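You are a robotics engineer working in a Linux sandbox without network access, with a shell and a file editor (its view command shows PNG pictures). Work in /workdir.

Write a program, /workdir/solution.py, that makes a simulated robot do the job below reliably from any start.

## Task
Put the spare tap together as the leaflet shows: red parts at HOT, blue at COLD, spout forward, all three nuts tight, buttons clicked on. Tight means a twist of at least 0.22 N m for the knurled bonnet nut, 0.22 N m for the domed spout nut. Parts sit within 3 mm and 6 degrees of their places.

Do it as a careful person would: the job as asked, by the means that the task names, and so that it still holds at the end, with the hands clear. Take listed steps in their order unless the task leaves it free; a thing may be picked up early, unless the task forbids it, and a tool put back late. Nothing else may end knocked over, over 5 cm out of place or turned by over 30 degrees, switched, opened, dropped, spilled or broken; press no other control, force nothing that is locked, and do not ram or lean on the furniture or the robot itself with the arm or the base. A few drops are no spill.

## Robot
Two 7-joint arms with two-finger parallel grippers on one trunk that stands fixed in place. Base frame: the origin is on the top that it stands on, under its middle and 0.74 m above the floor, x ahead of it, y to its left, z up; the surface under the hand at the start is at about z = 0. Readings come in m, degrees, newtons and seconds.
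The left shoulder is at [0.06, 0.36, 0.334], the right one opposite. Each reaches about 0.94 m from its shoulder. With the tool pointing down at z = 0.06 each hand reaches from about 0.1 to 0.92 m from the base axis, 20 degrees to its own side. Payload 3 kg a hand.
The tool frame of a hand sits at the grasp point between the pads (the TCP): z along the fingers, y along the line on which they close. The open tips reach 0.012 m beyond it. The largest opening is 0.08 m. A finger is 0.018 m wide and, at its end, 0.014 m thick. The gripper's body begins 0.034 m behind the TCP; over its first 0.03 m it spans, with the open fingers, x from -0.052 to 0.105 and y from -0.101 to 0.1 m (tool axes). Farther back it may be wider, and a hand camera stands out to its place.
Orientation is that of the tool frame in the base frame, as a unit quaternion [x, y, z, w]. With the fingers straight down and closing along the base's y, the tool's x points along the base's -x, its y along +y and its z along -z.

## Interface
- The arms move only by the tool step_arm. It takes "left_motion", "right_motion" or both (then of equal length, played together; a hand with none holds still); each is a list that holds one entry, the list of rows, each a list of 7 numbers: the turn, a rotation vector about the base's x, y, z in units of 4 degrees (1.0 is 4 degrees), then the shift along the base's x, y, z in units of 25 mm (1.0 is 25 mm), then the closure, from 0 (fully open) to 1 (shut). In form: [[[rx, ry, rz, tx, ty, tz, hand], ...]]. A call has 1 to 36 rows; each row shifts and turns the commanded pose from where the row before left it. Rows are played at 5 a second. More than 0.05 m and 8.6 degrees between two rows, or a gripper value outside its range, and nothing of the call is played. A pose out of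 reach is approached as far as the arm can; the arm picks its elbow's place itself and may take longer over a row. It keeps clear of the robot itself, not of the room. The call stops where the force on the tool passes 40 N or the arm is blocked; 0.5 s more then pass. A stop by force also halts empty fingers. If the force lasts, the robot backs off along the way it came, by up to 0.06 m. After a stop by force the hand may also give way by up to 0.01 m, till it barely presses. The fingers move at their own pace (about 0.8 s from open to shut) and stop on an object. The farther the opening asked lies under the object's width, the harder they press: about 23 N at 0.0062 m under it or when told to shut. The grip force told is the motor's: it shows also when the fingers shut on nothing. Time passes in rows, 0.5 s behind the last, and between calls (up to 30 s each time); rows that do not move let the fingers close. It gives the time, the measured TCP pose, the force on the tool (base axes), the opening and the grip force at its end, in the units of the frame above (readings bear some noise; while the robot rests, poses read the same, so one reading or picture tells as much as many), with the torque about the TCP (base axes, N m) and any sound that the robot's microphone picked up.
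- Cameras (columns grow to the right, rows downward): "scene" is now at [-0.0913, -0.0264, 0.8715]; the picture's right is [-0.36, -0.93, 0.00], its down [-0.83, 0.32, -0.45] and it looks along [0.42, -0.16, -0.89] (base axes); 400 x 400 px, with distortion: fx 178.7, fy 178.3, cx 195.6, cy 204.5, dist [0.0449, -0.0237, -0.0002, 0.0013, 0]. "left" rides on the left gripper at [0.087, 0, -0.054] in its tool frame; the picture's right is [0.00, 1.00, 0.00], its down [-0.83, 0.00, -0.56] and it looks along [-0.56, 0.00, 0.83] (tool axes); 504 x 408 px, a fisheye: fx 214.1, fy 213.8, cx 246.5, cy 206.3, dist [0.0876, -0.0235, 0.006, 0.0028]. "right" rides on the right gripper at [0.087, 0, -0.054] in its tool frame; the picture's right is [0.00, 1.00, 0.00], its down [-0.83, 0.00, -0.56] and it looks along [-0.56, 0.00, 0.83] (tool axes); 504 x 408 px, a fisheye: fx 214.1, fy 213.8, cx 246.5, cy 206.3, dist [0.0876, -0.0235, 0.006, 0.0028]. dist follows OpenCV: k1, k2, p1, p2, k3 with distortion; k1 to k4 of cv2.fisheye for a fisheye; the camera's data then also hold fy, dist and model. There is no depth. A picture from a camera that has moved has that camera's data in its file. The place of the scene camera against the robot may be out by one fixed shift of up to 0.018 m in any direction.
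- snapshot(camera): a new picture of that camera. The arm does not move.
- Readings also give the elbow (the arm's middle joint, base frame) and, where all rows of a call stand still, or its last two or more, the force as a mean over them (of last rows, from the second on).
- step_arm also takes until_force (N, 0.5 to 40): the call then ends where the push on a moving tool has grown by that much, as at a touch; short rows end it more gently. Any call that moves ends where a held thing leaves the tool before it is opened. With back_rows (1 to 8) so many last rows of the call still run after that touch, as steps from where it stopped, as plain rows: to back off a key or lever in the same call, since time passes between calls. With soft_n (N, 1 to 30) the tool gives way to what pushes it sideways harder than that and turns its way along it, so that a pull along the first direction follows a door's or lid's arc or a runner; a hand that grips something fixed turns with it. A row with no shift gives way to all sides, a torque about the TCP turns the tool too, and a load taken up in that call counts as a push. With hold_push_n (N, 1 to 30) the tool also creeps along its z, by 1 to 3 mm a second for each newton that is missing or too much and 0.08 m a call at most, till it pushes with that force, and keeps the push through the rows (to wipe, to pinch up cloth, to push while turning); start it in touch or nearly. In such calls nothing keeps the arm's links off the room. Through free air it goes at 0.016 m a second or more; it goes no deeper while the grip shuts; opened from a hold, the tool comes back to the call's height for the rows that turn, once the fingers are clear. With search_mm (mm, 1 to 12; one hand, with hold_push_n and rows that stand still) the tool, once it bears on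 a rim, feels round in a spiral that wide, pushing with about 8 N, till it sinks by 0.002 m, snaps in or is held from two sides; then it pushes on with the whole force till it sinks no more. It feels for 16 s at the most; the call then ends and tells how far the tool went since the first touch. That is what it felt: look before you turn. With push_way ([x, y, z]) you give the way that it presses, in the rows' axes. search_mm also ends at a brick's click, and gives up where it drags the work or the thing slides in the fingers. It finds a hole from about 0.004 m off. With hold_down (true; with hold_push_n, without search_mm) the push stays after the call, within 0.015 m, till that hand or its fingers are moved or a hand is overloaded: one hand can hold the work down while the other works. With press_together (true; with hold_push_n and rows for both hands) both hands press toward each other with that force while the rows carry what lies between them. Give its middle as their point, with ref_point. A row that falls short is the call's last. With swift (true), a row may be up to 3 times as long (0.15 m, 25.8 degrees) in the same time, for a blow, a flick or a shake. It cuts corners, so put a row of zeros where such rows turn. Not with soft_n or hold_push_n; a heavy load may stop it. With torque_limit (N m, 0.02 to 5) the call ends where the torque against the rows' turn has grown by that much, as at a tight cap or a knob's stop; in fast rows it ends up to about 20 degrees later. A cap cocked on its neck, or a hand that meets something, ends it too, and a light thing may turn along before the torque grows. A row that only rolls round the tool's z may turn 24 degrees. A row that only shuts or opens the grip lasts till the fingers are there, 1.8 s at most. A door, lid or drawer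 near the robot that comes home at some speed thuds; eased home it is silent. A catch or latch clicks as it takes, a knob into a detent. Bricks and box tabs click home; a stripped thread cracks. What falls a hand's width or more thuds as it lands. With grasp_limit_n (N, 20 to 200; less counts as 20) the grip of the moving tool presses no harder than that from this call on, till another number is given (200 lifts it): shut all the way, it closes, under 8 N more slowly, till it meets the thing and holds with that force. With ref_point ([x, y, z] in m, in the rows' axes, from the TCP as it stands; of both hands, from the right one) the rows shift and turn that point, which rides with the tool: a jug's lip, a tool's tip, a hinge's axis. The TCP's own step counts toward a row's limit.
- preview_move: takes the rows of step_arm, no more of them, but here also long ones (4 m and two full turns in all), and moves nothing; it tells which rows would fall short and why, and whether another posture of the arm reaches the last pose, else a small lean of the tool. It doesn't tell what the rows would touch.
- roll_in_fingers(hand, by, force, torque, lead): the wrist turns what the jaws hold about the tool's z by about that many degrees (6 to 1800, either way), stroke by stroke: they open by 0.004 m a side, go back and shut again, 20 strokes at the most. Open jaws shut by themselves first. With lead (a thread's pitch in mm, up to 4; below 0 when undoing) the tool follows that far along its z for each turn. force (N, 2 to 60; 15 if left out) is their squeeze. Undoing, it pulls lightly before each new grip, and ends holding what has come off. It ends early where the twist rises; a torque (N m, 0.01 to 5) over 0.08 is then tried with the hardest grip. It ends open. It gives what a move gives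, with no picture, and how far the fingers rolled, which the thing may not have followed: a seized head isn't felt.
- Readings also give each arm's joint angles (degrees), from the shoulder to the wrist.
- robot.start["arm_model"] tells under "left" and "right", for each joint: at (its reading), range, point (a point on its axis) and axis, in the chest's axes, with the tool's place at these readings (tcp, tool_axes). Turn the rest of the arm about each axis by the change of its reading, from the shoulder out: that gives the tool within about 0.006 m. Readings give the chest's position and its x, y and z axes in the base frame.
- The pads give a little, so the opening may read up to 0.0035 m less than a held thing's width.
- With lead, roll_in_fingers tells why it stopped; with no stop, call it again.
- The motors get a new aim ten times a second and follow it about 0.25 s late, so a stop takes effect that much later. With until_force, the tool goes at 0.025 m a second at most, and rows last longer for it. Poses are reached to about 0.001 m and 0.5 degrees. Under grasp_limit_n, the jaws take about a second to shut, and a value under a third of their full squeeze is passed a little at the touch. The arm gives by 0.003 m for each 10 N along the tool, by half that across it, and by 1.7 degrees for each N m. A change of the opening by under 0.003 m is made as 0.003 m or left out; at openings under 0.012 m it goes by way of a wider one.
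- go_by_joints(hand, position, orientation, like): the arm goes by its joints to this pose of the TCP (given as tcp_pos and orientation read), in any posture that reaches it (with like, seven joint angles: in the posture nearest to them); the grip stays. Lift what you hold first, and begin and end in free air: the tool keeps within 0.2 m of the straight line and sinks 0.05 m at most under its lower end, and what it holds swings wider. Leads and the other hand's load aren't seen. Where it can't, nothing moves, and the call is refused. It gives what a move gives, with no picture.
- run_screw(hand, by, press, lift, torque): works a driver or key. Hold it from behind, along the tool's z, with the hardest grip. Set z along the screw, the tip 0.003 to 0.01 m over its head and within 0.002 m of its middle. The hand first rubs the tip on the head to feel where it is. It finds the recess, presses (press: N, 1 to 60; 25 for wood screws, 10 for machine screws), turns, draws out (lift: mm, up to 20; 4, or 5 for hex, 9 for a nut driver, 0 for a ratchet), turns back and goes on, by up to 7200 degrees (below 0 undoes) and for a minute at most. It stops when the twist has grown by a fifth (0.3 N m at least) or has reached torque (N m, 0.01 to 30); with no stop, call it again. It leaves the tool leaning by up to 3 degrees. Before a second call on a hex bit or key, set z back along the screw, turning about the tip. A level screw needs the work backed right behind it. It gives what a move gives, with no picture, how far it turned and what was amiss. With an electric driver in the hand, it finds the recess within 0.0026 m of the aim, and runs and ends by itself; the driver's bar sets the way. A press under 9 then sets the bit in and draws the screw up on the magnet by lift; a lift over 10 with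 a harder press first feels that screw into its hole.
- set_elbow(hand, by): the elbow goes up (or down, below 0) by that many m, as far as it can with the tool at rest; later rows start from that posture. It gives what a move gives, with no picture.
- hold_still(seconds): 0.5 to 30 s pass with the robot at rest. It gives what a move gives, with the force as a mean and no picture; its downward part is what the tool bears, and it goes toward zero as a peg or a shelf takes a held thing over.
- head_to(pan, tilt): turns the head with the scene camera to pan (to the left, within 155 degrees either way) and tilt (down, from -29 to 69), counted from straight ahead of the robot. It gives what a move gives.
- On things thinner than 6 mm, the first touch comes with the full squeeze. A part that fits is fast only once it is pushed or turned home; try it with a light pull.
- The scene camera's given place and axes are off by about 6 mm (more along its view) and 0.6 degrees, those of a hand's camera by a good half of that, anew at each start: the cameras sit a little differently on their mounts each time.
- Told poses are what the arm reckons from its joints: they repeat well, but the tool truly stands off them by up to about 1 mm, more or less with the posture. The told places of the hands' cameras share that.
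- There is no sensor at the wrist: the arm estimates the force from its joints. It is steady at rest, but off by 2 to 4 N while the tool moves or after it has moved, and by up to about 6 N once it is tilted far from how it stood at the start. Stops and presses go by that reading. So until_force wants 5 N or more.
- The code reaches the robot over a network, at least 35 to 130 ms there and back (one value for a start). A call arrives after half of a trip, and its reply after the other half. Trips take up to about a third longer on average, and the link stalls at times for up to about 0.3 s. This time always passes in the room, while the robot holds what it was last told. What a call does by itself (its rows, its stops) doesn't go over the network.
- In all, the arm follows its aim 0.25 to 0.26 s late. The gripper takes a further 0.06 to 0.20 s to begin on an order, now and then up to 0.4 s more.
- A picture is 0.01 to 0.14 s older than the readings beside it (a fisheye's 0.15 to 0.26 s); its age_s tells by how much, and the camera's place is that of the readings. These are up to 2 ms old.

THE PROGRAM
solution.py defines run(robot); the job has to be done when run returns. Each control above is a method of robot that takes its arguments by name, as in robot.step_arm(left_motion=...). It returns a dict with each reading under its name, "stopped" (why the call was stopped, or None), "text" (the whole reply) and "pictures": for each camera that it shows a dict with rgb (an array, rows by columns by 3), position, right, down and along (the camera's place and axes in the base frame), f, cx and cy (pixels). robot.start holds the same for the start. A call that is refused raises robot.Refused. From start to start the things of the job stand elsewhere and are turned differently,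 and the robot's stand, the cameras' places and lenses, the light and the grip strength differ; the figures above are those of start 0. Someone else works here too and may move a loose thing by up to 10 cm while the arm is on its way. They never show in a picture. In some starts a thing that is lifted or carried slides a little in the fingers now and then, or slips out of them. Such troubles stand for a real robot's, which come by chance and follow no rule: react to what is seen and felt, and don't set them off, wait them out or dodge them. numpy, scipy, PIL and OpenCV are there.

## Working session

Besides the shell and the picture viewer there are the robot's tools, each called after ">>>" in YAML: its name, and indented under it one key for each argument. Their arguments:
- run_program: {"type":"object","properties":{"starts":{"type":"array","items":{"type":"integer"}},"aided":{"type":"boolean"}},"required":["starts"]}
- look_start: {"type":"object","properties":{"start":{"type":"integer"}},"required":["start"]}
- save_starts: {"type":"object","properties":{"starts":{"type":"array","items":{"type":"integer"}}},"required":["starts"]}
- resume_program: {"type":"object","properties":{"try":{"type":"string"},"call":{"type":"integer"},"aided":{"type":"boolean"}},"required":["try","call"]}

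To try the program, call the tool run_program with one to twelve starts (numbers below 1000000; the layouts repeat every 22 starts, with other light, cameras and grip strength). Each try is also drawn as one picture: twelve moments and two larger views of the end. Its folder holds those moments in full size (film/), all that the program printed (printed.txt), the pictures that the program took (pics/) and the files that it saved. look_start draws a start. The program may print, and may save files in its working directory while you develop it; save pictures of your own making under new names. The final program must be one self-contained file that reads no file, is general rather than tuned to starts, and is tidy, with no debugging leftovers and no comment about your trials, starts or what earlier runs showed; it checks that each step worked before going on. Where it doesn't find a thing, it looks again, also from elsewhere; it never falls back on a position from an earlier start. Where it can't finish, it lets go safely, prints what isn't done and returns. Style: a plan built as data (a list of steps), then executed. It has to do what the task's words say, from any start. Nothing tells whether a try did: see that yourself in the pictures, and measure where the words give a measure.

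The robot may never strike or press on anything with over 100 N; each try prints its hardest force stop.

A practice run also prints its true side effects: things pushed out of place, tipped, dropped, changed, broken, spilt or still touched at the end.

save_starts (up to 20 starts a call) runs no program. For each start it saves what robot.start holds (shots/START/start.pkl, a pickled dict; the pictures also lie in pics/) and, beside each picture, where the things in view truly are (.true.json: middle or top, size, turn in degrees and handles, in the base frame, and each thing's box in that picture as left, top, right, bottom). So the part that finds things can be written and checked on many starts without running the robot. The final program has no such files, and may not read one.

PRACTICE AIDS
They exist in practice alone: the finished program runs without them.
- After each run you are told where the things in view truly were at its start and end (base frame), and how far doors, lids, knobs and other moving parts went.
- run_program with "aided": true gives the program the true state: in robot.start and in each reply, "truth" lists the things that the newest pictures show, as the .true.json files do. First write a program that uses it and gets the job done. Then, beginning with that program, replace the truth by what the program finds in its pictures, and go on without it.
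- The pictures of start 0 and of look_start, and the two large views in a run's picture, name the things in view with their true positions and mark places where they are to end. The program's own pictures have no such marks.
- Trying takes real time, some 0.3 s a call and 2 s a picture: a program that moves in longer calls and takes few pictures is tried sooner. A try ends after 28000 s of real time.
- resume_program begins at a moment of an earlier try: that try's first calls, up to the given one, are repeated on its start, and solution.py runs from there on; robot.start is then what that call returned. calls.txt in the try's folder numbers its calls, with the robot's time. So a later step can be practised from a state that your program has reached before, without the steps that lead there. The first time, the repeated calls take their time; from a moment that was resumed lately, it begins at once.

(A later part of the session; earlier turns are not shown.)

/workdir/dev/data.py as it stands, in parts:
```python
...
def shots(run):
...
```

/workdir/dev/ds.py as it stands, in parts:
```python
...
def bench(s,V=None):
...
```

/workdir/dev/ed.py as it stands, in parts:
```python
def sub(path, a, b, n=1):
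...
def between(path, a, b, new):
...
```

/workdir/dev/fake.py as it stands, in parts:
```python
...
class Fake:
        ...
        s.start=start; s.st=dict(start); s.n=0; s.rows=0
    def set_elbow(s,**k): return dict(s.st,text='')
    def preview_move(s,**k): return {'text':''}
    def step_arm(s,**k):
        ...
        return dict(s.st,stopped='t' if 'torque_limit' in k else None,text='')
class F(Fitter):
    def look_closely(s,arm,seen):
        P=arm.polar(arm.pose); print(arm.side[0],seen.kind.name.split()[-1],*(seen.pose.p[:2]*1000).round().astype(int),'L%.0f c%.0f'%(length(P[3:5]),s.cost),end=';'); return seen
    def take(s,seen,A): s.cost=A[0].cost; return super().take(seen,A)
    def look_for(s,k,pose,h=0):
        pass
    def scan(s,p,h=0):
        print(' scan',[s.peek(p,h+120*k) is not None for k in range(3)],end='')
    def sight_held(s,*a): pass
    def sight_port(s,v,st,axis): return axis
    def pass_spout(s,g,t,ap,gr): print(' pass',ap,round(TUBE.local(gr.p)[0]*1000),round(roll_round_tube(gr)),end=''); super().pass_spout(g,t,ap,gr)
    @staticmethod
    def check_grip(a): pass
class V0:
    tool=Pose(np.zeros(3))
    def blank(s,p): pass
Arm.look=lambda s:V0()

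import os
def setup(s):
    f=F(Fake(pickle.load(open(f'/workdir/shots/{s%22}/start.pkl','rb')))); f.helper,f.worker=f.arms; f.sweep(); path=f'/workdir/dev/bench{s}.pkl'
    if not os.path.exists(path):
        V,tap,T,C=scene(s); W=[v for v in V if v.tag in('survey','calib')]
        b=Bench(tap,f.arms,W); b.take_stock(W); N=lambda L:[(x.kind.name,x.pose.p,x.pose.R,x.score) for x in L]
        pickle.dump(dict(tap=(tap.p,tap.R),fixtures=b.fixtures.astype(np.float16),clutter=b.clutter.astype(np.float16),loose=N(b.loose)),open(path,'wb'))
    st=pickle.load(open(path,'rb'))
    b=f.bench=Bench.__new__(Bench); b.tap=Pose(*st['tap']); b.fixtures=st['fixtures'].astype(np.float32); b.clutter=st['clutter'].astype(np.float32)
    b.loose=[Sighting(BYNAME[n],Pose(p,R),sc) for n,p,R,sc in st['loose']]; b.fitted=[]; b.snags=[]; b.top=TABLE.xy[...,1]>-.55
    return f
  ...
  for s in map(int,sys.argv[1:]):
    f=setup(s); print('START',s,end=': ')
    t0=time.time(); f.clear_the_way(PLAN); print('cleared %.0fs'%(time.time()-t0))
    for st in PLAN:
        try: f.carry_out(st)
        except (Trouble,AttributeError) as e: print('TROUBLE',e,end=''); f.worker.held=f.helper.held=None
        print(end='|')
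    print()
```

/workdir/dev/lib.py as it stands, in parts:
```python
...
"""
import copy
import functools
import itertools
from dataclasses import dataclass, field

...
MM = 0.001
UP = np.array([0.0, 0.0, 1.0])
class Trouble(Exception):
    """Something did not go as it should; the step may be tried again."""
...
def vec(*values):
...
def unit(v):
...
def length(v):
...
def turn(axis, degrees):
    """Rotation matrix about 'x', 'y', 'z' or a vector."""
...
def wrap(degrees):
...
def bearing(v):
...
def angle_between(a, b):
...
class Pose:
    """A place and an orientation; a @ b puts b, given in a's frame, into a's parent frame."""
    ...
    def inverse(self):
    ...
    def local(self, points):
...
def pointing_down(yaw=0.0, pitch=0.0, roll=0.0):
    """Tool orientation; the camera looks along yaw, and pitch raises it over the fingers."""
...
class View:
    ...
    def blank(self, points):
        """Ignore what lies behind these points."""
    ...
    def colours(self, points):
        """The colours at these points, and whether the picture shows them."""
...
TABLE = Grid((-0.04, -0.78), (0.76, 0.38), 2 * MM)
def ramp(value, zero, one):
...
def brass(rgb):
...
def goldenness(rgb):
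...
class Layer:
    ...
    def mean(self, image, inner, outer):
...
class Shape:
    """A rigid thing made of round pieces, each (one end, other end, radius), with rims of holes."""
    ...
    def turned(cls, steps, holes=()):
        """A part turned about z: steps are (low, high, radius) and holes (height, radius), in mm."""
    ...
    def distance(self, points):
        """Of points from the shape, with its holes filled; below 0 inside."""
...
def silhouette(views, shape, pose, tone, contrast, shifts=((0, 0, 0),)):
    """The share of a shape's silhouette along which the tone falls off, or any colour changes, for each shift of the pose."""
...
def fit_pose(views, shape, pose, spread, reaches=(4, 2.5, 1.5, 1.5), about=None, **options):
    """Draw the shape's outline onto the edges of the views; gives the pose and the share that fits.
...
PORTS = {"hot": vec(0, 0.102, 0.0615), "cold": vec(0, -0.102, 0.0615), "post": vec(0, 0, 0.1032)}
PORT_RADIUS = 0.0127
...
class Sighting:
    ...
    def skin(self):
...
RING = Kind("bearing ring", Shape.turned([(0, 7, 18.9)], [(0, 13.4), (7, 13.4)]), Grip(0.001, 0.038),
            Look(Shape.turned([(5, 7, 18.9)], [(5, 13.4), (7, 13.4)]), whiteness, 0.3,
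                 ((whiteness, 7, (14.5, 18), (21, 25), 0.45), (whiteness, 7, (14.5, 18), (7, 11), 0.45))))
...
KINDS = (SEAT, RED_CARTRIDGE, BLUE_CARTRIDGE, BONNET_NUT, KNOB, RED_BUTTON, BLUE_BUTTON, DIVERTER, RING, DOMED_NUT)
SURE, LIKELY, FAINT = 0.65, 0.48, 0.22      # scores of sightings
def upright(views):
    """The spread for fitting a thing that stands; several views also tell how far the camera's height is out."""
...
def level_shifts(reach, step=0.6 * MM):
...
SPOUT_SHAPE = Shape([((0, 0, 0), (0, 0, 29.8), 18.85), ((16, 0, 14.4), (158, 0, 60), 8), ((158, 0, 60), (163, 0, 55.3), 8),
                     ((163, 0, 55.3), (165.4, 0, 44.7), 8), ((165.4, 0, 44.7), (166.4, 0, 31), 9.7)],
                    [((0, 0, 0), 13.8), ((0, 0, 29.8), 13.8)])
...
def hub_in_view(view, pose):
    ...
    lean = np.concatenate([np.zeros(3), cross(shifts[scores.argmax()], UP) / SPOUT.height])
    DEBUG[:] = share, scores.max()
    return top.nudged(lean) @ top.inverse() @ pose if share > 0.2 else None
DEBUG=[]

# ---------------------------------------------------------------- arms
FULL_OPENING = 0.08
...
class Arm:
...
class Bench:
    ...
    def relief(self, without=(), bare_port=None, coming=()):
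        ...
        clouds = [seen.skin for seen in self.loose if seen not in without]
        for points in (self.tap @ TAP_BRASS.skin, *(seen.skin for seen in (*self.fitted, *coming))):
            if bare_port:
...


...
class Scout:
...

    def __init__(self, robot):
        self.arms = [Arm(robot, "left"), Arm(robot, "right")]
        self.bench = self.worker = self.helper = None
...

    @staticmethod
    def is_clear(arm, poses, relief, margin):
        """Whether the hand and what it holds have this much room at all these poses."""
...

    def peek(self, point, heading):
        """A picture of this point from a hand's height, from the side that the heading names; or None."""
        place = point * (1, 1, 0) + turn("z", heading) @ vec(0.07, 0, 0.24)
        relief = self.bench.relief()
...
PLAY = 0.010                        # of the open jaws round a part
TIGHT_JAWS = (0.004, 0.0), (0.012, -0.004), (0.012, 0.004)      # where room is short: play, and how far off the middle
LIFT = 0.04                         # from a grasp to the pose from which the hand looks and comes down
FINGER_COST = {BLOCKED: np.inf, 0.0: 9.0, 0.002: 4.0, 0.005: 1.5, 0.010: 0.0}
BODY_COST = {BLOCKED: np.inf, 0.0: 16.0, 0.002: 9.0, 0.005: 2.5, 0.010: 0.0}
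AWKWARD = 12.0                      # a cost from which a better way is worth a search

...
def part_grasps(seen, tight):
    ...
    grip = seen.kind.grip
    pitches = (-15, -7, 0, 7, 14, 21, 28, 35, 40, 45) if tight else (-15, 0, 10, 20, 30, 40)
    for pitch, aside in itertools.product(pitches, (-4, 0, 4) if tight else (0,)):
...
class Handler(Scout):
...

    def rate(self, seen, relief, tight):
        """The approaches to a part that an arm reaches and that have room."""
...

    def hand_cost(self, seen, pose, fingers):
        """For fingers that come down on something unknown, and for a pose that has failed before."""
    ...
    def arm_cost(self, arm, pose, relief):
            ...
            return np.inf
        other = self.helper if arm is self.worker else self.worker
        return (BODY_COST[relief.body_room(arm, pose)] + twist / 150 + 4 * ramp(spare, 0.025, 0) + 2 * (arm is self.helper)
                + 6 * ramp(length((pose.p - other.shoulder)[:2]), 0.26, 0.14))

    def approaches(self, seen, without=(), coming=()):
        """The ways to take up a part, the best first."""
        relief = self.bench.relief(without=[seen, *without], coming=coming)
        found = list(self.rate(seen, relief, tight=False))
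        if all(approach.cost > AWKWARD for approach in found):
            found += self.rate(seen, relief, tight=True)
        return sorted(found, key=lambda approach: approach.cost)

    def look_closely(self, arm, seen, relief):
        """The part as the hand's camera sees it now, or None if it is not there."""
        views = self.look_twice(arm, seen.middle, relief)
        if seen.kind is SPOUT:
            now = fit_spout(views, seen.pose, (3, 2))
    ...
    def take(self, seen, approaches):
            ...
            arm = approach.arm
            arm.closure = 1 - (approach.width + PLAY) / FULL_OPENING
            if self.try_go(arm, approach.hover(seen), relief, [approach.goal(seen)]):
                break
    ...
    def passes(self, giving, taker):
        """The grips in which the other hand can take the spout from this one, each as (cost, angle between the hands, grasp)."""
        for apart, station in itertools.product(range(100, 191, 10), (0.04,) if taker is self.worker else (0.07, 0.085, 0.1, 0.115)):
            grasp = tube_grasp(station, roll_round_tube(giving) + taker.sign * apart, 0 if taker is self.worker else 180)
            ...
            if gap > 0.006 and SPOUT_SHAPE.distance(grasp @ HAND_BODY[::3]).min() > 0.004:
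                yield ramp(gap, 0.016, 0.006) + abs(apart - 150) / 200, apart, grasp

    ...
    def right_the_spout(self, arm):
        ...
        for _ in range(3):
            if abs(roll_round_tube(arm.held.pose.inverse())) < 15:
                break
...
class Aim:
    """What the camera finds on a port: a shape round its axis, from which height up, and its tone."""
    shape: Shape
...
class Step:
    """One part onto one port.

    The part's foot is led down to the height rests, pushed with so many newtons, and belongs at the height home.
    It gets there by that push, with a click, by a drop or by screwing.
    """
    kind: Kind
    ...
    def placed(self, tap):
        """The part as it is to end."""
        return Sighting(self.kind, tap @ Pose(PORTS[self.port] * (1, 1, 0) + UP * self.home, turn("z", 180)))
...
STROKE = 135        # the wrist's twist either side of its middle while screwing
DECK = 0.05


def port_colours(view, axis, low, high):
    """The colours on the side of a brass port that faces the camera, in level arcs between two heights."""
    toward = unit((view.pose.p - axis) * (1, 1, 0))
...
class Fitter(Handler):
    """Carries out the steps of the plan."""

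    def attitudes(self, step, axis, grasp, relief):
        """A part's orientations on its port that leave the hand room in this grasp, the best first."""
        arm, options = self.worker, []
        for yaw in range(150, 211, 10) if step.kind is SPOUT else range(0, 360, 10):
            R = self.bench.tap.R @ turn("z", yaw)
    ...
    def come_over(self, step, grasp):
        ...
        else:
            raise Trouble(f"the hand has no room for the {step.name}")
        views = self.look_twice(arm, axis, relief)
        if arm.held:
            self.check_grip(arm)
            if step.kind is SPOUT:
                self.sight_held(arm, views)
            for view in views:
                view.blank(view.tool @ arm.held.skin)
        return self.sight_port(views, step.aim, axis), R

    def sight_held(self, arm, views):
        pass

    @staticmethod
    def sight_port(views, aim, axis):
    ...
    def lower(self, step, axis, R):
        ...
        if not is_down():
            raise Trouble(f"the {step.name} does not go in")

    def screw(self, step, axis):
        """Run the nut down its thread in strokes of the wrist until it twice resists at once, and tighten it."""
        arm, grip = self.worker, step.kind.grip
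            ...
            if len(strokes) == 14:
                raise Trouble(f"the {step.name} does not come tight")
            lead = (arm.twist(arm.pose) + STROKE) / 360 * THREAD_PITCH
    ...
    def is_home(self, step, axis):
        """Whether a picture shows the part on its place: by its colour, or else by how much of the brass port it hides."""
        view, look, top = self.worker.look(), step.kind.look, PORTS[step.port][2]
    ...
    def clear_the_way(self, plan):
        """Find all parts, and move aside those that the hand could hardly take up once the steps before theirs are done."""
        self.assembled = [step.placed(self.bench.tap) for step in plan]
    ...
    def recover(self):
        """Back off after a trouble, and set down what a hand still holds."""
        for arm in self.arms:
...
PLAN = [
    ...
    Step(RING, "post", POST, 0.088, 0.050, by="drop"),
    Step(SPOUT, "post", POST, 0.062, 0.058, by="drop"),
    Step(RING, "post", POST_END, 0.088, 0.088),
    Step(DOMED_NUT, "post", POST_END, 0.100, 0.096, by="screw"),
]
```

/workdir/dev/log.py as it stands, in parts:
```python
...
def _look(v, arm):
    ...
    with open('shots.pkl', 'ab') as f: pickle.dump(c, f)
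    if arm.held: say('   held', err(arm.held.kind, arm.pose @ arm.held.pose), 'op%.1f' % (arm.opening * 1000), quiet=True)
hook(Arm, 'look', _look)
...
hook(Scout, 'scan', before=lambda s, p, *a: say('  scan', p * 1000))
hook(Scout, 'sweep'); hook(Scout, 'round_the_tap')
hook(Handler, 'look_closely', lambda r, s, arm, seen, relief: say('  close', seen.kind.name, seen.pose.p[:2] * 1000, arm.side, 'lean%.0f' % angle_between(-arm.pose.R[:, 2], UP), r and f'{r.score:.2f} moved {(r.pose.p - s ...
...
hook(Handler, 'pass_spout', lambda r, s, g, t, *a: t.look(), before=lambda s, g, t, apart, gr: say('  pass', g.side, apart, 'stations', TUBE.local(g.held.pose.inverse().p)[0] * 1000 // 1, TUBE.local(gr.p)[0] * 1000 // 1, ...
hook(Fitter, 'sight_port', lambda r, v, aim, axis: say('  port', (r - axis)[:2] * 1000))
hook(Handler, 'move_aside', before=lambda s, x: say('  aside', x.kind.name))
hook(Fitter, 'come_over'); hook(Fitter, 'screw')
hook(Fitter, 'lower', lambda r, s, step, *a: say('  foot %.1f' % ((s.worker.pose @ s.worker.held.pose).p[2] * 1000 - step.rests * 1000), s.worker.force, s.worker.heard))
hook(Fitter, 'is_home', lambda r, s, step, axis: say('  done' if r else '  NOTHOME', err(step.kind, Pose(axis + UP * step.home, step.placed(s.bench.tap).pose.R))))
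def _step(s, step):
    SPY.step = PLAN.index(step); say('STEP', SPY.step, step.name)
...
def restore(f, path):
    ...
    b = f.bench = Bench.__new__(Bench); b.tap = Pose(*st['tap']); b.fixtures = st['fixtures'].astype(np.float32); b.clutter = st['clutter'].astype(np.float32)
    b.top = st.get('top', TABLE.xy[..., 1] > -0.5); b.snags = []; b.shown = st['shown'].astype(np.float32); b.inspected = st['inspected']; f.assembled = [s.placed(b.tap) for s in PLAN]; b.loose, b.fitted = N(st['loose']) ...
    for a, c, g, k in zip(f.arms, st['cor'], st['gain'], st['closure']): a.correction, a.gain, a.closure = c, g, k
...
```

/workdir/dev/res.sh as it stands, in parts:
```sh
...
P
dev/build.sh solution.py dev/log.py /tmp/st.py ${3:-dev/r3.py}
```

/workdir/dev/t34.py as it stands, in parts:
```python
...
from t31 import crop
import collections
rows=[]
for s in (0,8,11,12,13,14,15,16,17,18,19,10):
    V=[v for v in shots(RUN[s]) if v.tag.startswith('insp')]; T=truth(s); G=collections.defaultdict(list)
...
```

View /tmp/m.png

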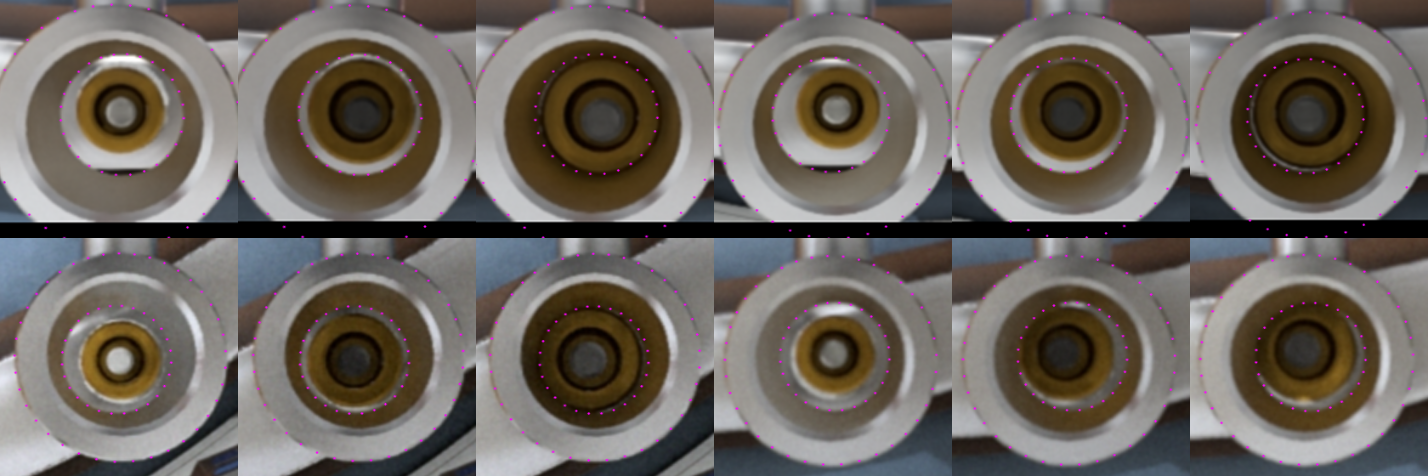

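```bash
cd /workdir; export OMP_NUM_THREADS=1; PYTHONPATH=dev python - <<'E'
from ed import *
sub('src/e_spout.py','''    DEBUG[:] = share, scores.max()
''','')
sub('src/e_spout.py','DEBUG=[]\n','\n')
between('src/k_fit.py','        views = self.look_twice(arm, axis, relief)','    @staticmethod\n    def sight_port','''        if step.kind is SPOUT:
            return axis, R
        views = self.look_twice(arm, axis, relief)
        if arm.held:
            self.check_grip(arm)
            for view in views:
                view.blank(view.tool @ arm.held.skin)
        return self.sight_port(views, step.aim, axis), R

''')
sub('src/k_fit.py','range(150, 211, 10)','range(130, 231, 10)')
sub('src/k_fit.py','''    def screw(self''','''    def line_up(self, axis, R, height):
        """Hold the spout's hub upright over its post by looks down the bore; gives the post's axis."""
        arm, shifts = self.worker, level_shifts(0.005, 0.15 * MM)
        for _ in range(4):
            arm.move(Pose(axis + UP * height, R) @ arm.held.pose.inverse(), 0.008)
            view = arm.look()
            spout = hub_in_view(view, view.tool @ arm.held.pose)
            if spout is None:
                raise Trouble("the spout's hub is not where the hand should hold it")
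            arm.held.pose = view.tool.inverse() @ spout
            axis = axis + shifts[silhouette([view], POST_TOP, Pose(axis), None, 12, shifts).argmax()]
            if length((spout.p - axis)[:2]) < 0.4 * MM and angle_between(spout.R[:, 2], UP) < 0.8:
                break
        return axis

    def lower_spout(self, step, axis, R):
        """Lead the spout's hub down its post, till it is home or at least safely on."""
        arm = self.worker
        for _ in range(3):
            for clearance in (HOVER, 0.007):
                axis = self.line_up(axis, R, step.aim.top + clearance)
            for _ in range(2):
                arm.feel(Pose(axis + UP * step.rests, R) @ arm.held.pose.inverse(), step.push, 1.5 * MM)
            self.check_grip(arm)
            if (arm.pose @ arm.held.pose).p[2] < step.aim.top - 0.02:
                return
        raise Trouble("the spout does not go onto its post")

    def press_home(self, step, axis):
        """Push a ring or hub that is stuck on the post down, with a fingertip on either side."""
        arm = self.worker
        arm.closure = 1 - 2 * (PORT_RADIUS + 0.002) / FULL_OPENING
        grasp = Pose(UP * (max(step.home + step.kind.height, 0.075) + 0.012 - step.rests), pointing_down())
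        axis, R = self.come_over(replace(step, kind=RING), grasp)
        arm.move(Pose(axis + UP * (step.aim.top + HOVER), R) @ grasp)
        arm.feel(Pose(axis + UP * (step.rests - 0.003), R) @ grasp, 12, 2 * MM)
        self.withdraw(arm)

    def screw(self''')
sub('src/k_fit.py','DECK = 0.05\n','DECK = 0.05\nPOST_TOP = Shape.turned([(102, 103.1, 12.35)], [(103.1, 7.4)])\n')
sub('src/a_head.py','import dataclass, field','import dataclass, field, replace')
E
dev/build.sh dev/lib.py; cd dev; cat > t50.py <<'E'
from t41 import *
sh=level_shifts(.005,.15*MM)
for r in sys.argv[1:]:
    for v in [v for v in shots(r) if v.step==12 and v.held and v.tag in('come_over','spout')][-5:][:2]:
        P0=v.arm@v.held.pose; P=hub_in_view(v,P0); ax=P0.p*(1,1,0); o=[]
        for shape,tone,c in ((POST_TOP,None,12),(Shape.turned([(102,103.1,12.35)]),goldenness,.6),(Shape.turned([(103,103.1,7.4)]),yellowness,-40),(Shape.turned([(103,103.1,7.0)]),yellowness,-40)):
            s=silhouette([v],shape,Pose(ax),tone,c,sh); o+=[(P0.R.T@(ax+sh[s.argmax()]-P.p*(1,1,0))*1000)[:2],'%.2f'%s.max()]
        print(r,'z%.0f'%(P0.p[2]*1000),*o)
class A: pass
h=Handler.__new__(Handler); h.worker=A(); h.worker.sign=-1; h.helper=A(); h.helper.sign=1
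for yaw in (0,180):
  for st in (.03,.04,.055,.07,.09,.11,.12):
    g=tube_grasp(st,30,yaw,15); out=[]
    for y2 in (0,180):
      for s2 in (.03,.04,.055,.07,.085,.1,.115,.125):
        n=0
        for apart in range(100,191,30):
            grasp=tube_grasp(s2,30+apart,y2)
            n+= min(hands_gap(g, grasp + grasp.R[:, 2] * -back) for back in (0, 0.03, 0.06))>.006 and SPOUT_SHAPE.distance(grasp @ HAND_BODY[::3]).min() > 0.004
        out.append(int(n))
    print(yaw,st,out[:8],out[8:])
E
python t50.py 040_start{0,2,11,14}
```

```text
040_start0 z131 [-0.11  0.91] 0.71 [-0.26  0.91] 0.90 [-0.11  1.06] 0.53 [0.79 1.96] 0.43
040_start0 z109 [ 0.37 -0.12] 0.68 [ 0.07 -0.12] 0.90 [ 0.22 -0.12] 0.48 [0.97 1.08] 0.30
040_start2 z131 [ 0.65 -2.01] 0.68 [ 0.8  -1.86] 0.90 [ 0.65 -2.01] 0.57 [ 1.25 -2.91] 0.40
040_start2 z109 [ 0.63 -0.41] 0.67 [ 0.48 -0.41] 0.88 [ 0.48 -0.41] 0.59 [ 0.93 -1.46] 0.34
040_start11 z131 [ 0.11 -0.43] 0.68 [ 0.26 -0.69] 0.90 [ 0.11 -0.43] 0.54 [ 1.29 -2.17] 0.48
040_start11 z109 [0.04 0.21] 0.61 [0.12 0.08] 0.90 [-0.16  0.26] 0.54 [0.97 0.4 ] 0.31
040_start14 z131 [ 1.17 -0.28] 0.66 [ 1.04 -0.45] 0.90 [ 1.22 -0.57] 0.49 [ 1.41 -1.61] 0.42
040_start14 z109 [1.   1.33] 0.53 [0.97 1.47] 0.80 [0.97 1.47] 0.38 [1.21 0.15] 0.30
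0 0.03 [0, 0, 0, 2, 2, 2, 3, 3] [0, 0, 0, 2, 2, 2, 3, 3]
0 0.04 [0, 0, 0, 0, 2, 2, 2, 3] [0, 0, 0, 0, 2, 2, 2, 3]
0 0.055 [0, 0, 0, 0, 0, 2, 2, 2] [0, 0, 0, 0, 0, 2, 2, 2]
0 0.07 [2, 2, 0, 0, 0, 0, 2, 2] [2, 2, 0, 0, 0, 0, 2, 2]
0 0.09 [3, 3, 2, 0, 0, 0, 0, 2] [3, 3, 2, 0, 0, 0, 0, 2]
0 0.11 [4, 4, 3, 2, 0, 0, 0, 0] [3, 3, 4, 2, 0, 0, 0, 0]
0 0.12 [4, 4, 3, 3, 2, 0, 0, 0] [3, 3, 3, 3, 2, 0, 0, 0]
180 0.03 [0, 0, 0, 2, 4, 3, 3, 3] [0, 0, 0, 2, 3, 4, 4, 4]
180 0.04 [0, 0, 0, 2, 3, 3, 3, 3] [0, 0, 0, 2, 3, 3, 4, 4]
180 0.055 [0, 0, 0, 0, 2, 3, 3, 3] [0, 0, 0, 0, 2, 3, 3, 4]
180 0.07 [2, 0, 0, 0, 0, 2, 3, 4] [2, 0, 0, 0, 0, 2, 3, 3]
180 0.09 [2, 2, 2, 0, 0, 0, 0, 2] [2, 2, 2, 0, 0, 0, 0, 2]
180 0.11 [2, 2, 2, 2, 0, 0, 0, 0] [2, 2, 2, 2, 0, 0, 0, 0]
180 0.12 [3, 2, 2, 2, 2, 0, 0, 0] [3, 2, 2, 2, 2, 0, 0, 0]
```

```bash
cd /workdir; export OMP_NUM_THREADS=1; cat > src/k_fit.py <<'E'
# ---------------------------------------------------------------- fitting the parts

@dataclass(frozen=True)
class Aim:
    """What the camera finds on a port: a shape round its axis, from which height up, and its tone."""
    shape: Shape
    low: float
    tone: object

    @property
    def top(self):
        return self.shape.skin[:, 2].max()


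@dataclass(frozen=True, eq=False)
class Step:
    """One part onto one port.

    The part's foot is led down to the height rests, pushed with so many newtons, and belongs at the height home.
    It gets there by that push, with a click, by a drop or by screwing. A swivel turns the fitted spout forward.
    """
    kind: Kind
    port: str
    aim: Aim
    rests: float
    home: float
    push: float = 6.0
    by: str = "push"

    @property
    def name(self):
        place = "facing forward" if self.by == "swivel" else "on the post" if self.port == "post" else f"at {self.port.upper()}"
        return f"{self.kind.name} {place}"

    def placed(self, tap):
        """The part as it is to end."""
        return Sighting(self.kind, tap @ Pose(PORTS[self.port] * (1, 1, 0) + UP * self.home, turn("z", 180)))


THREAD_PITCH = 1.5 * MM
HOVER = 0.028
STROKE = 135        # the wrist's twist either side of its middle while screwing
DECK = 0.05
POST_TOP = Shape.turned([(102, 103.1, 12.35)], [(103.1, 7.4)])


def port_colours(view, axis, low, high):
    """The colours on the side of a brass port that faces the camera, in level arcs between two heights."""
    toward = unit((view.pose.p - axis) * (1, 1, 0))
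    arc = np.array([turn("z", angle) @ toward * PORT_RADIUS for angle in range(-35, 36, 7)])
    return view.colours(axis + arc + np.multiply.outer(np.arange(low, high, 0.002), UP)[:, None])[0]


def shows_home(view, step, axis):
    """Whether a picture shows the part on its place: by its colour, or else by how much of the brass port it hides."""
    look, top, hides = step.kind.look, PORTS[step.port][2], step.home + step.kind.height
    if look.tone in (red, blue):
        return silhouette([view], look.face, Pose(axis + UP * step.home), look.tone, look.contrast, level_shifts(0.003)).max() > 0.3
    bare = goldenness(port_colours(view, axis, hides + 0.005, top - 0.001)) > 0.08
    hidden = brass(port_colours(view, axis, DECK + 0.002, min(hides - 0.005, top))) < 0.25
    return step.kind.radius < PORT_RADIUS or (all(bare.mean(1) > 0.4) and hidden.sum() >= 0.7 * hidden.size)


class Fitter(Handler):
    """Carries out the steps of the plan."""

    def __init__(self, robot):
        super().__init__(robot)
        self.axes = {}      # by step, of the port on which its part has been left
        self.turned = collections.Counter()     # by step, how far its nut has been screwed

    def attitudes(self, step, axis, grasp, relief):
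        """A part's orientations on its port that leave the hand room in this grasp, the best first."""
        arm, options = self.worker, []
        for yaw in range(130, 231, 10) if step.kind is SPOUT else range(0, 360, 10):
            R = self.bench.tap.R @ turn("z", yaw)
            pose = Pose(axis + UP * step.rests, R) @ grasp
            hover = pose + UP * (step.aim.top + HOVER - step.rests)
            room = relief.body_room(arm, pose)
            if room >= 0.002 and arm.reaches(pose) and arm.reaches(hover):
                twist = STROKE if step.by == "screw" else arm.twist(arm.pose) / 2
                cost = abs(yaw - 180) / 5 if step.kind is SPOUT else abs(arm.twist(pose) - twist) / 60
                options.append((cost + BODY_COST[room] + 4 * ramp(min(map(arm.spare_reach, (pose, hover))), 0.01, 0), R))
        return [R for _, R in sorted(options, key=lambda option: option[0])]

    def come_over(self, step, axis, grasp):
        """Take the hand to where it holds a part over its port in this grasp; gives the part's orientation."""
        relief = self.bench.relief(bare_port=step.port)
        for R in self.attitudes(step, axis, grasp, relief)[:6]:
            if self.try_go(self.worker, Pose(axis + UP * (step.aim.top + HOVER), R) @ grasp, relief):
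                return R
        raise Trouble(f"the hand has no room for the {step.name}")

    def sight_port(self, step, axis):
        """The port's axis as the camera sees it past what the hand holds."""
        arm = self.worker
        views = self.look_twice(arm, axis, self.bench.relief(bare_port=step.port))
        self.check_grip(arm)
        for view in views:
            view.blank(view.tool @ arm.held.skin)
        pose, share = fit_pose(views, step.aim.shape, Pose(axis), upright(views), (5, 3, 2, 1.5),
                               creases=False, tone=step.aim.tone, spacing=0.7 * MM, lowest=step.aim.low)
        return pose.p * (1, 1, 0) if share > 0.1 and length(pose.p - axis) < 0.006 else axis

    def lower(self, step, axis, R):
        """Lead the part down onto its place and push it home; gives the port's axis."""
        arm, axis = self.worker, self.sight_port(step, axis)

        def with_foot_at(height):
            return Pose(axis + UP * height, R) @ arm.held.pose.inverse()

        def is_down():
            return "snap" in arm.heard if step.by == "click" else (arm.pose @ arm.held.pose).p[2] < step.rests + 0.003
        arm.move(with_foot_at(step.aim.top + 0.006), 0.012)
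        arm.heard = ""
        for push in (step.push, step.push * 1.4):
            arm.feel(with_foot_at(step.rests - (step.by != "drop") * (0.002 + 0.0003 * push)), push, 1.5 * MM)
            if is_down():
                break
        else:
            arm.play([arm.pose] * 2, hold_push_n=max(step.push, 8), search_mm=4, push_way=[0, 0, -1])
        self.check_grip(arm)
        if not is_down():
            raise Trouble(f"the {step.name} does not go in")
        return axis

    def line_up(self, axis, R, height):
        """Hold the spout's hub upright over its post by looks down the bore; gives the post's axis."""
        arm, shifts = self.worker, level_shifts(0.005, 0.15 * MM)
        for _ in range(4):
            arm.move(Pose(axis + UP * height, R) @ arm.held.pose.inverse(), 0.008)
            view = arm.look()
            spout = hub_in_view(view, view.tool @ arm.held.pose)
            if spout is None:
                raise Trouble("the spout's hub is not where the hand should hold it")
            arm.held.pose = arm.pose.inverse() @ spout
            axis = axis + shifts[silhouette([view], POST_TOP, Pose(axis), None, 12, shifts).argmax()]
            if length((spout.p - axis)[:2]) < 0.5 * MM and angle_between(spout.R[:, 2], UP) < 0.8:
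                break
        return axis

    def lower_spout(self, step, axis, R):
        """Lead the spout's hub down its post till it is home, or at least safely on; gives the post's axis."""
        arm = self.worker
        for _ in range(3):
            for clearance in (HOVER, 0.007):
                axis = self.line_up(axis, R, step.aim.top + clearance)
            for _ in range(2):
                if not arm.feel(Pose(axis + UP * step.rests, R) @ arm.held.pose.inverse(), step.push, 1.5 * MM):
                    break
            self.check_grip(arm)
            if (arm.pose @ arm.held.pose).p[2] < step.aim.top - 0.018:
                return axis
        raise Trouble("the spout does not go onto its post")

    def press_home(self, step, axis):
        """Push a ring or hub that is stuck on the post down, with a fingertip on either side."""
        arm, top = self.worker, max(step.home + step.kind.height, 0.076)
        arm.closure = 1 - 2 * (PORT_RADIUS + 0.002) / FULL_OPENING
        grasp = Pose(UP * 0.012, pointing_down())
        R = self.come_over(replace(step, kind=RING, rests=top), axis, grasp)
        arm.feel(Pose(axis + UP * (top - 0.003), R) @ grasp, 12, 2 * MM)
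        self.withdraw(arm)

    def screw(self, step, axis):
        """Run the nut down its thread in strokes of the wrist until it twice resists at once, and tighten it."""
        arm, grip = self.worker, step.kind.grip
        grasp = part_grasp(step.kind, 0, 0)
        low = step.home + grasp.p[2] + 0.001

        def stroke(twist, height, stride, **options):
            start, angle = arm.pose, twist - arm.twist(arm.pose)
            count = max(1, int(np.ceil(abs(angle) / stride)))
            shift = vec(*axis[:2], height) - start.p
            arm.play([Pose(start.p + shift * k / count, turn("z", angle * k / count) @ start.R)
                      for k in range(1, count + 1)], **options)
            return arm.twist(start) - arm.twist(arm.pose)

        def take_hold():
            arm.set_opening(grip.width + 1.4 * PLAY)
            stroke(STROKE, low + THREAD_PITCH * 0.6, 22)
            self.close_on(arm, Sighting(step.kind, grasp.inverse()), grip.width, squeeze=32)
        if not arm.held:
            arm.closure = 1 - (grip.width + 1.4 * PLAY) / FULL_OPENING
            arm.feel(Pose(axis + UP * step.rests, self.come_over(step, axis, grasp)) @ grasp, 8, 4 * MM)
            take_hold()
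        strokes = []
        while len(strokes) < 2 or max(strokes[-2:]) > 45:
            if len(strokes) == 12:
                raise Trouble(f"the {step.name} does not come tight")
            lead = (arm.twist(arm.pose) + STROKE) / 360 * THREAD_PITCH
            strokes.append(stroke(-STROKE, arm.pose.p[2] - lead, 12, give=4, torque_limit=0.35))
            self.turned[step] += strokes[-1]
            take_hold()
        stroke(STROKE - 70, low, 4, give=4)
        if self.turned[step] < 600:
            raise Trouble(f"the {step.name} binds before it is home")

    def withdraw(self, arm):
        arm.move(arm.within_reach(arm.pose + UP * 0.05), 0.012)

    def confirm(self, step, axis):
        """See that the part is on its place; a second and third look are from other sides."""
        view = self.worker.look()
        for heading in (150, 210):
            if view and shows_home(view, step, axis):
                return
            if step.by == "drop":
                self.press_home(step, axis)
            view = self.peek(axis, heading, 0.1)
        if not (view and shows_home(view, step, axis)):
            raise Trouble(f"the {step.name} does not show on its place")

    def sight_fitted_spout(self, spout):
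        """Bring the record of the spout on its post up to date."""
        views = [view for heading in (100, 260) for view in [self.peek(spout.middle, heading, 0.1)] if view]
        poses = [Pose(spout.pose.p, turn("z", yaw) @ spout.pose.R) for yaw in range(-60, 61, 3)]
        pose = max(poses, key=lambda pose: silhouette(views, SPOUT_SHAPE, pose, whiteness, 0.25)[0]) if views else None
        seen = pose and fit_spout(views, pose)
        if not seen or seen.score < FAINT or length((seen.pose.p - spout.pose.p)[:2]) > 0.005:
            raise Trouble("the spout does not show on its post")
        spout.pose = seen.pose

    def swing(self, spout, angle):
        """Take the fitted spout by its tube and turn it round the post."""
        relief = self.bench.relief(without=[spout])
        poses = [Pose(spout.pose.p, turn("z", part) @ spout.pose.R) for part in np.linspace(0, angle, int(abs(angle) / 2) + 2)]
        for approach in itertools.islice(unlike(self.approaches(spout)), 60):
            arm, path = approach.arm, [pose @ approach.grasp for pose in poses]
            arm.closure = 1 - (approach.width + PLAY) / FULL_OPENING
            if (all(map(arm.reaches, path)) and self.is_clear(arm, path, relief, 0.002)
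                    and self.try_go(arm, arm.within_reach(path[0] + UP * LIFT), relief, path)):
                break
        else:
            raise Trouble("no arm finds a way to turn the spout")
        if not arm.feel(path[0], 8, 4 * MM):
            arm.set_opening(approach.width - 0.001)
            arm.play(path + path[-1:], give=4, until_force=20)
            arm.set_opening(approach.width + PLAY)
        self.withdraw(arm)

    def swivel(self, step):
        """See that the spout is down on its post and faces forward, and put right what is not so."""
        spout = next(seen for seen in self.bench.fitted if seen.kind is SPOUT)
        goal = step.placed(self.bench.tap).pose
        for _ in range(5):
            self.sight_fitted_spout(spout)
            angle = wrap(bearing(goal.R[:, 0]) - bearing(spout.pose.R[:, 0]))
            if abs(angle) > 2.5:
                self.swing(spout, angle)
            elif spout.pose.p[2] > step.home + 0.004:
                self.press_home(step, goal.p * (1, 1, 0))
            else:
                return
        raise Trouble("the spout does not come to its place")

    def carry_out(self, step):
        """Do what is left to do of a step, and check it."""
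        arm = self.worker
        if step.by == "swivel":
            return self.swivel(step)
        if step not in self.axes:
            self.fetch(step.kind)
            axis = step.placed(self.bench.tap).pose.p * (1, 1, 0)
            R = self.come_over(step, axis, arm.held.pose.inverse())
            self.axes[step] = (self.lower_spout if step.kind is SPOUT else self.lower)(step, axis, R)
            self.bench.fitted.append(Sighting(step.kind, Pose(axis + UP * step.home, R)))
        try:
            if step.by == "screw":
                self.screw(step, self.axes[step])
        finally:
            if arm.held:
                self.let_go(arm)
        self.withdraw(arm)
        if step.kind is not SPOUT:
            self.confirm(step, self.axes[step])

    def clear_the_way(self, plan):
        """Find all parts, and move aside those that the hand could hardly take up once the steps before theirs are done."""
        plan = [step for step in plan if step.by != "swivel"]
        self.assembled = [step.placed(self.bench.tap) for step in plan]
        for kind in (SPOUT, *KINDS):
            turns = [index for index, step in enumerate(plan) if step.kind is kind]
            for seen in self.find(kind, len(turns)):
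                later = self.approaches(seen, coming=self.assembled[:turns[-1]])
                if not later or later[0].cost > AWKWARD:
                    now = self.approaches(seen)
                    if now and (not later or now[0].cost < later[0].cost - 4):
                        self.move_aside(seen)

    def recover(self):
        """Back off after a trouble, and set down what a hand still holds."""
        for arm in self.arms:
            lost = arm.held and not arm.grips() and self.let_go(arm)
            if arm.pose.p[2] < 0.16:
                self.withdraw(arm)
            if arm.held:
                self.set_aside(arm)
            elif lost:
                self.look_for(lost)

    def insist(self, action, *arguments):
        """Do something, and after a trouble try again a few times; tells whether it was done."""
        for attempt in range(6):
            try:
                if attempt and self.bench:
                    self.recover()
                action(*arguments)
                return True
            except (Trouble, self.robot.Refused) as trouble:
                print(f"Trouble: {trouble}.")
        return False

    def stand_down(self):
        """Set down what a hand still holds, and take the hands out of the way."""
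        if self.bench:
            self.recover()
            for arm in self.arms:
                self.go(arm, arm.parking, park=False)


E
cat > src/m_run.py <<'E'
def run(robot):
    fitter, left_to_do = Fitter(robot), list(PLAN)
    if fitter.insist(fitter.survey):
        fitter.insist(fitter.clear_the_way, PLAN)
        while left_to_do and fitter.insist(fitter.carry_out, left_to_do[0]):
            left_to_do.pop(0)
    fitter.insist(fitter.stand_down)
    for step in left_to_do:
        print(f"Not done: {step.name}.")
    if not left_to_do:
        print("The tap is assembled.")
E
PYTHONPATH=dev python - <<'E'
from ed import *
sub('src/a_head.py','import copy\n','import collections\nimport copy\n')
sub('src/l_plan.py','''0.058, by="drop"),
''','''0.058, by="drop"),
    Step(SPOUT, "post", POST, 0.058, 0.058, by="swivel"),
''')
sub('src/l_plan.py','''0.096, by="screw"),
''','''0.096, by="screw"),
    Step(SPOUT, "post", POST_END, 0.058, 0.058, by="swivel"),
''')
sub('src/i_scout.py','''        self.arms = [Arm''','''        self.robot = robot
        self.arms = [Arm''')
sub('src/i_scout.py','def peek(self, point, heading):','def peek(self, point, heading, aside=0.07):')
sub('src/i_scout.py','vec(0.07, 0, 0.24)','vec(aside, 0, 0.24)')
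sub('src/h_bench.py','*(seen.skin for seen in (*self.fitted, *coming))):','*(seen.skin for seen in (*self.fitted, *coming) if seen not in without)):')
# planner
sub('src/j_handle.py','''TIGHT_JAWS = (0.004, 0.0), (0.012, -0.004), (0.012, 0.004)      # where room is short: play, and how far off the middle
''','''TIGHT_JAWS = (0.004, 0.0), (0.012, -0.004), (0.012, 0.004)      # where room is short: play, and how far off the middle
RAKING_JAWS = (0.02, -0.008), (0.02, 0.008), (0.034, -0.015), (0.034, 0.015)      # one finger draws the part in
BASE_CLEARANCE = 0.094              # that the robot keeps between a hand's body and the axis of an arm's base
MOST_ROLL = 27                      # of a grip in which the spout can be set down upright
''')
sub('src/j_handle.py','(-15, -7, 0, 7, 14, 21, 28, 35, 40, 45) if tight','(-22, -15, -7, 0, 7, 14, 21, 28, 35, 40, 45, 50) if tight')
between('src/j_handle.py','    def rate(self','    def hand_cost','''    def rate(self, seen, relief, tight, jaws):
        """The approaches to a part that an arm reaches and that have room."""
        for cost, grasp, width, suits in (spout_grasps if seen.kind is SPOUT else part_grasps)(seen, tight):
            for play, off in jaws:
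                pose = seen.pose @ grasp @ Pose(vec(0, off, 0))
                fingers = pose @ finger_points(width + play)
                room = FINGER_COST[relief.room(fingers)]
                if room == np.inf:
                    continue
                total = cost + room + 3 * tight + abs(off) / 0.001 + self.hand_cost(seen, pose, fingers)
                for arm in self.arms:
                    fits = suits and arm is self.worker and abs(off) < 0.005
                    extra = self.arm_cost(arm, pose, relief) + 6 * (not fits)
                    if extra < np.inf:
                        yield Approach(total + extra, arm, grasp, width, width + play, off, fits)

''')
between('src/j_handle.py','''        other = self.helper if arm is self.worker else self.worker
        return (BODY''','    def look_closely','''        other = self.helper if arm is self.worker else self.worker
        base = min((arm.shoulder[:2], other.shoulder[:2]), key=lambda base: length(pose.p[:2] - base))
        if length(pose.p[:2] - base) < 0.22 and np.hypot(*((pose @ HAND_BODY)[:, :2] - base).T).min() < BASE_CLEARANCE:
            return np.inf
        return (BODY_COST[relief.body_room(arm, pose)] + twist / 150 + 4 * ramp(spare, 0.025, 0) + 2 * (arm is self.helper)
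                + 16 * ramp(length(arm.wrist(pose) - other.shoulder), 0.32, 0.2))

    def approaches(self, seen, without=(), coming=()):
        """The ways to take up a part, the best first."""
        relief, found = self.bench.relief(without=[seen, *without], coming=coming), []
        for tight, jaws, awkward in ((False, [(PLAY, 0.0)], 0), (True, TIGHT_JAWS, AWKWARD), (True, RAKING_JAWS, 2 * AWKWARD)):
            if all(approach.cost > awkward for approach in found):
                found += self.rate(seen, relief, tight, jaws)
        return sorted(found, key=lambda approach: approach.cost)

''')
sub('src/j_handle.py','arm.closure = 1 - (approach.width + PLAY) / FULL_OPENING\n            if self.try_go','arm.closure = 1 - max(approach.width + PLAY, approach.opening) / FULL_OPENING\n            if self.try_go')
sub('src/j_handle.py','(0.04,) if taker is self.worker else (0.07, 0.085, 0.1, 0.115)):','(0.04, 0.085, 0.1, 0.115, 0.125)):')
sub('src/j_handle.py','yield ramp(gap, 0.016, 0.006) + abs(apart - 150) / 200, apart, grasp','yield ramp(gap, 0.016, 0.006) + abs(apart - 150) / 200 + 4 * station * (taker is self.worker), apart, grasp')
sub('src/j_handle.py','arm.held.pose.inverse())) < 15:','arm.held.pose.inverse())) < MOST_ROLL:')
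# dev hooks
sub('dev/log.py',"hook(Fitter, 'sight_port', lambda r, v, aim, axis:","hook(Fitter, 'sight_port', lambda r, s, step, axis:")
between('dev/log.py',"hook(Fitter, 'is_home'","def _step",'''hook(Fitter, 'confirm', lambda r, s, step, axis: say('  done', err(step.kind, Pose(axis + UP * step.home))))
_sh = shows_home
def shows_home(*a):
    r = _sh(*a)
    if not r: say('  NOTHOME')
    return r
hook(Fitter, 'line_up'); hook(Fitter, 'press_home', before=lambda *a: say('  PRESS')); hook(Fitter, 'swing', before=lambda s, sp, a: say('  swing %.1f' % a))
hook(Fitter, 'lower_spout', lambda r, s, step, *a: say('  foot %.1f' % ((s.worker.pose @ s.worker.held.pose).p[2] * 1000 - step.rests * 1000), s.worker.force))
hook(Fitter, 'sight_fitted_spout', lambda r, s, sp: say('  spout z%.1f' % (sp.pose.p[2] * 1000), err(SPOUT, sp.pose)))
hook(Fitter, 'screw', lambda r, s, step, axis: say('  turned %.0f' % s.turned[step]))
_ti = Trouble.__init__
def _trouble(s, *a):
    _ti(s, *a); say('TROUBLE', a[0][:90], '@', '>'.join(f.name for f in traceback.extract_stack()[-9:-1] if f.name not in ('new', 'run', 'insist', '<module>')))
Trouble.__init__ = _trouble
''')
sub('dev/log.py',"hook(Fitter, 'come_over'); hook(Fitter, 'screw')","hook(Fitter, 'come_over')")
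sub('dev/log.py',"[s.placed(b.tap) for s in PLAN]","[s.placed(b.tap) for s in PLAN if s.by != 'swivel']")
sub('dev/log.py',"    if arm.held: say('   held'","    if arm.held and SPY.truth and SPY.tag != 'look_twice': say('   held'")
sub('dev/log.py',"hook(Scout, 'sweep');","hook(Scout, 'sweep'); hook(Scout, 'peek');") if 0 else None
E
cat > dev/r1.py <<'E'

_run = run
def run(robot):
    global SPY
    SPY = Spy(robot)
    try: _run(SPY)
    except Exception: say(SPY.step, brief(), quiet=False)
    say('end', quiet=False)
E
cat > dev/r3.py <<'E'

def run(robot):
    global SPY
    SPY = Spy(robot); f = Fitter(SPY)
    restore(f, STATE); first = int(STATE.split('state')[-1][:-4])
    try:
        for step in PLAN[first:globals().get('LAST', 99)]:
            if not f.insist(f.carry_out, step): break
        f.insist(f.stand_down); say('finished', quiet=False)
    except Exception:
        say(SPY.step, brief(), quiet=False)
E
PYTHONPATH=dev python - <<'E'
from ed import *
between('dev/fake.py','class F(Fitter)','import os','''class F(Fitter):
    def look_closely(s,arm,seen,relief):
        P=arm.polar(arm.pose); a=s.A[0]; print(arm.side[0],seen.kind.name.split()[-1],*(seen.pose.p[:2]*1000).round().astype(int),'L%.0f c%.0f'%(length(P[3:5]),a.cost)+(' off%.0f'%(a.off_middle*1000) if a.off_middle else ''),end=';') if a.cost>8 or not a.suits else None; return seen
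    def take(s,seen,A): s.A=A; return super().take(seen,A)
    def look_for(s,seen):
        if seen not in s.bench.loose: seen.score=.9; s.bench.loose.append(seen)
    def scan(s,p,h=0): return []
    def find(s,kind,count=1):
        f=[x for x in s.bench.sightings(kind) if x.score>.38][:count]
        if not f: print('MISSING',kind.name,end=';')
        return f or [Sighting(kind,Pose(vec(.4,-.65,0)))]
    def sight_port(s,st,axis): return axis
    def line_up(s,axis,R,h): s.worker.move(Pose(axis+UP*h,R)@s.worker.held.pose.inverse()); return axis
    def confirm(s,*a): pass
    def screw(s,*a): pass
    def sight_fitted_spout(s,sp):
        if not all(s.peek(sp.middle,h,.1) for h in (100,260)): print('NOPEEK',end=';')
    def swing(s,sp,a): print('swing%.0f'%a,end=';'); super().swing(sp,a); sp.pose=Pose(sp.pose.p,turn('z',a)@sp.pose.R)
    def pass_spout(s,g,t,ap,gr): print(' pass',ap,round(TUBE.local(gr.p)[0]*1000),round(roll_round_tube(gr)),end=';'); super().pass_spout(g,t,ap,gr)
    @staticmethod
    def check_grip(a): pass
class V0:
    tool=Pose(np.zeros(3))
    def blank(s,p): pass
Arm.look=lambda s:V0()

''')
sub('dev/fake.py',"text='')\nclass F","text='heard: snap')\nclass F")
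sub('dev/fake.py',"b.top=TABLE.xy[...,1]>-.55","b.top=st.get('top',TABLE.xy[...,1]>-.55); b.inspected=[]")
between('dev/fake.py',"    f=setup(s); print('START'",None,'''    f=setup(s); print('START',s,end=': ')
    t0=time.time()
    for a,st in [(f.clear_the_way,PLAN)]+[(f.carry_out,st) for st in PLAN]:
        try: a(st)
        except (Trouble,StopIteration) as e: print('TROUBLE',e,end=''); f.worker.held=f.helper.held=None
        print(end='|')
    print(' %.0fs'%(time.time()-t0),flush=True)
''')
E
dev/build.sh dev/lib.py; cd dev; time (python fake.py 0 1 2 3 4 5 6 7 8 9 > /tmp/a.txt 2>&1 & python fake.py 10 11 12 13 14 15 16 17 18 19 > /tmp/b.txt 2>&1; wait); cat /tmp/a.txt /tmp/b.txt
```

```text
START 0: ||r seat 483 -47 L0 c51 off-15;|||||||||||r spout 237 -549 L21 c11;||||| 41s
START 1: |||||||||||||r spout 416 -365 L0 c18; pass 130 125 -169; pass 190 40 1;||||| 44s
START 2: r ring 170 -306 L45 c29 off-8;||||||||TROUBLE no arm finds a way to the knob|||r diverter 255 -302 L30 c9;||r spout 266 -558 L28 c13;||||| 73s
START 3: r ring 210 -293 L40 c9;|l seat 145 -204 L15 c9;|r seat 495 -181 L0 c28 off4;|||||||||r diverter 382 -217 L7 c13 off4;||||||| 26s
START 4: |||||||r knob 93 21 L50 c19;||||||||||| 14s
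START 5: r ring 198 -262 L45 c14;|||||||TROUBLE the hand has no room for the knob at HOT||||||l spout 251 -433 L8 c23;||||| 23s
START 6: ||r seat 507 -80 L7 c15;|r cartridge 162 -214 L40 c9;||||TROUBLE no arm finds a way to the knob|TROUBLE no arm finds a way to the knob|||r diverter 119 39 L40 c10;||r spout 330 -516 L21 c10;||||| 67s
START 7: |r seat 345 -151 L15 c9;||||||||||||r spout 192 -308 L32 c12; pass 180 115 147; pass 150 40 -3;r spout 399 72 L6 c7;r spout 399 72 L6 c7;r spout 399 72 L6 c7;r spout 399 72 L6 c7;r spout 399 72 L6 c7;r spout 399 72 L6 c7;r spout 399 72 L6 c7;TROUBLE the spout could not be taken up|TROUBLE |||TROUBLE | 30s
START 8: ||r seat 196 -294 L40 c12;|||||||||||r spout 393 -451 L0 c14; pass 130 125 -171; pass 190 40 -1;||||| 36s
Traceback (most recent call last):
  File "/workdir/dev/fake.py", line 63, in <module>
    f=setup(s); print('START',s,end=': ')
  File "/workdir/dev/fake.py", line 48, in setup
    V,tap,T,C=scene(s); W=[v for v in V if v.tag in('survey','calib')]
              ~~~~~^^^
  File "/workdir/dev/data.py", line 18, in scene
    d=(D or load())[s]; f=f'/workdir/dev/cal{s}.pkl'
      ~~~~~~~~~~~~~^^^
KeyError: 9
START 10: ||MISSING rubber seat;|||l nut 59 -124 L15 c12;|||||||l ring 194 -377 L22 c27;|r spout 268 -300 L20 c13; pass 190 125 84; pass 100 40 -16;||r ring 222 -299 L40 c13;||| 49s
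START 11: MISSING blue button;|||r cartridge 156 -242 L40 c11;|||||||MISSING blue button;TROUBLE the hand has no room at the blue button||r ring 189 -463 L40 c12;|r spout 327 -539 L10 c10; pass 190 125 12; pass 100 40 -88; pass 190 125 102; pass 100 40 2;|swing40;|r ring 363 -512 L15 c9;||| 53s
START 12: |||r cartridge 92 -12 L50 c24;|||||||l button 362 -305 L40 c11;|||r spout 444 -361 L13 c9;||||| 17s
START 13: ||r seat 142 -268 L50 c19;|r cartridge 147 -220 L40 c10;|||||||l button 379 -285 L22 c12;|||TROUBLE the hand has no room at the spout|TROUBLE |||TROUBLE | 39s
START 14: r ring 198 -343 L45 c13;||TROUBLE the hand has no room at the rubber seat||||||||||||swing30;|||| 88s
START 15: ||r seat 118 1 L22 c15;||||||||l button 263 -286 L30 c12;|||r spout 278 -335 L30 c14;||||| 26s
START 16: ||||||r nut 97 60 L50 c14;|||||||r spout 322 -380 L5 c9;||||| 70s
START 17: MISSING blue button;||||||||||MISSING blue button;|||r spout 311 -281 L27 c16;||l ring 107 -237 L22 c13;|TROUBLE the hand has no room at the domed nut|| 53s
START 18: r diverter 489 -344 L14 c12;|||||||||||||r spout 240 -367 L6 c9;||TROUBLE the hand has no room at the bearing ring||| 60s
START 19: |||||r nut 112 16 L50 c14;||||||||r spout 230 -570 L2 c13;||r ring 227 -375 L30 c9;|r nut 559 21 L20 c10;|| 27s
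real	8m5.883s
user	13m56.237s
sys	0m1.209s
```

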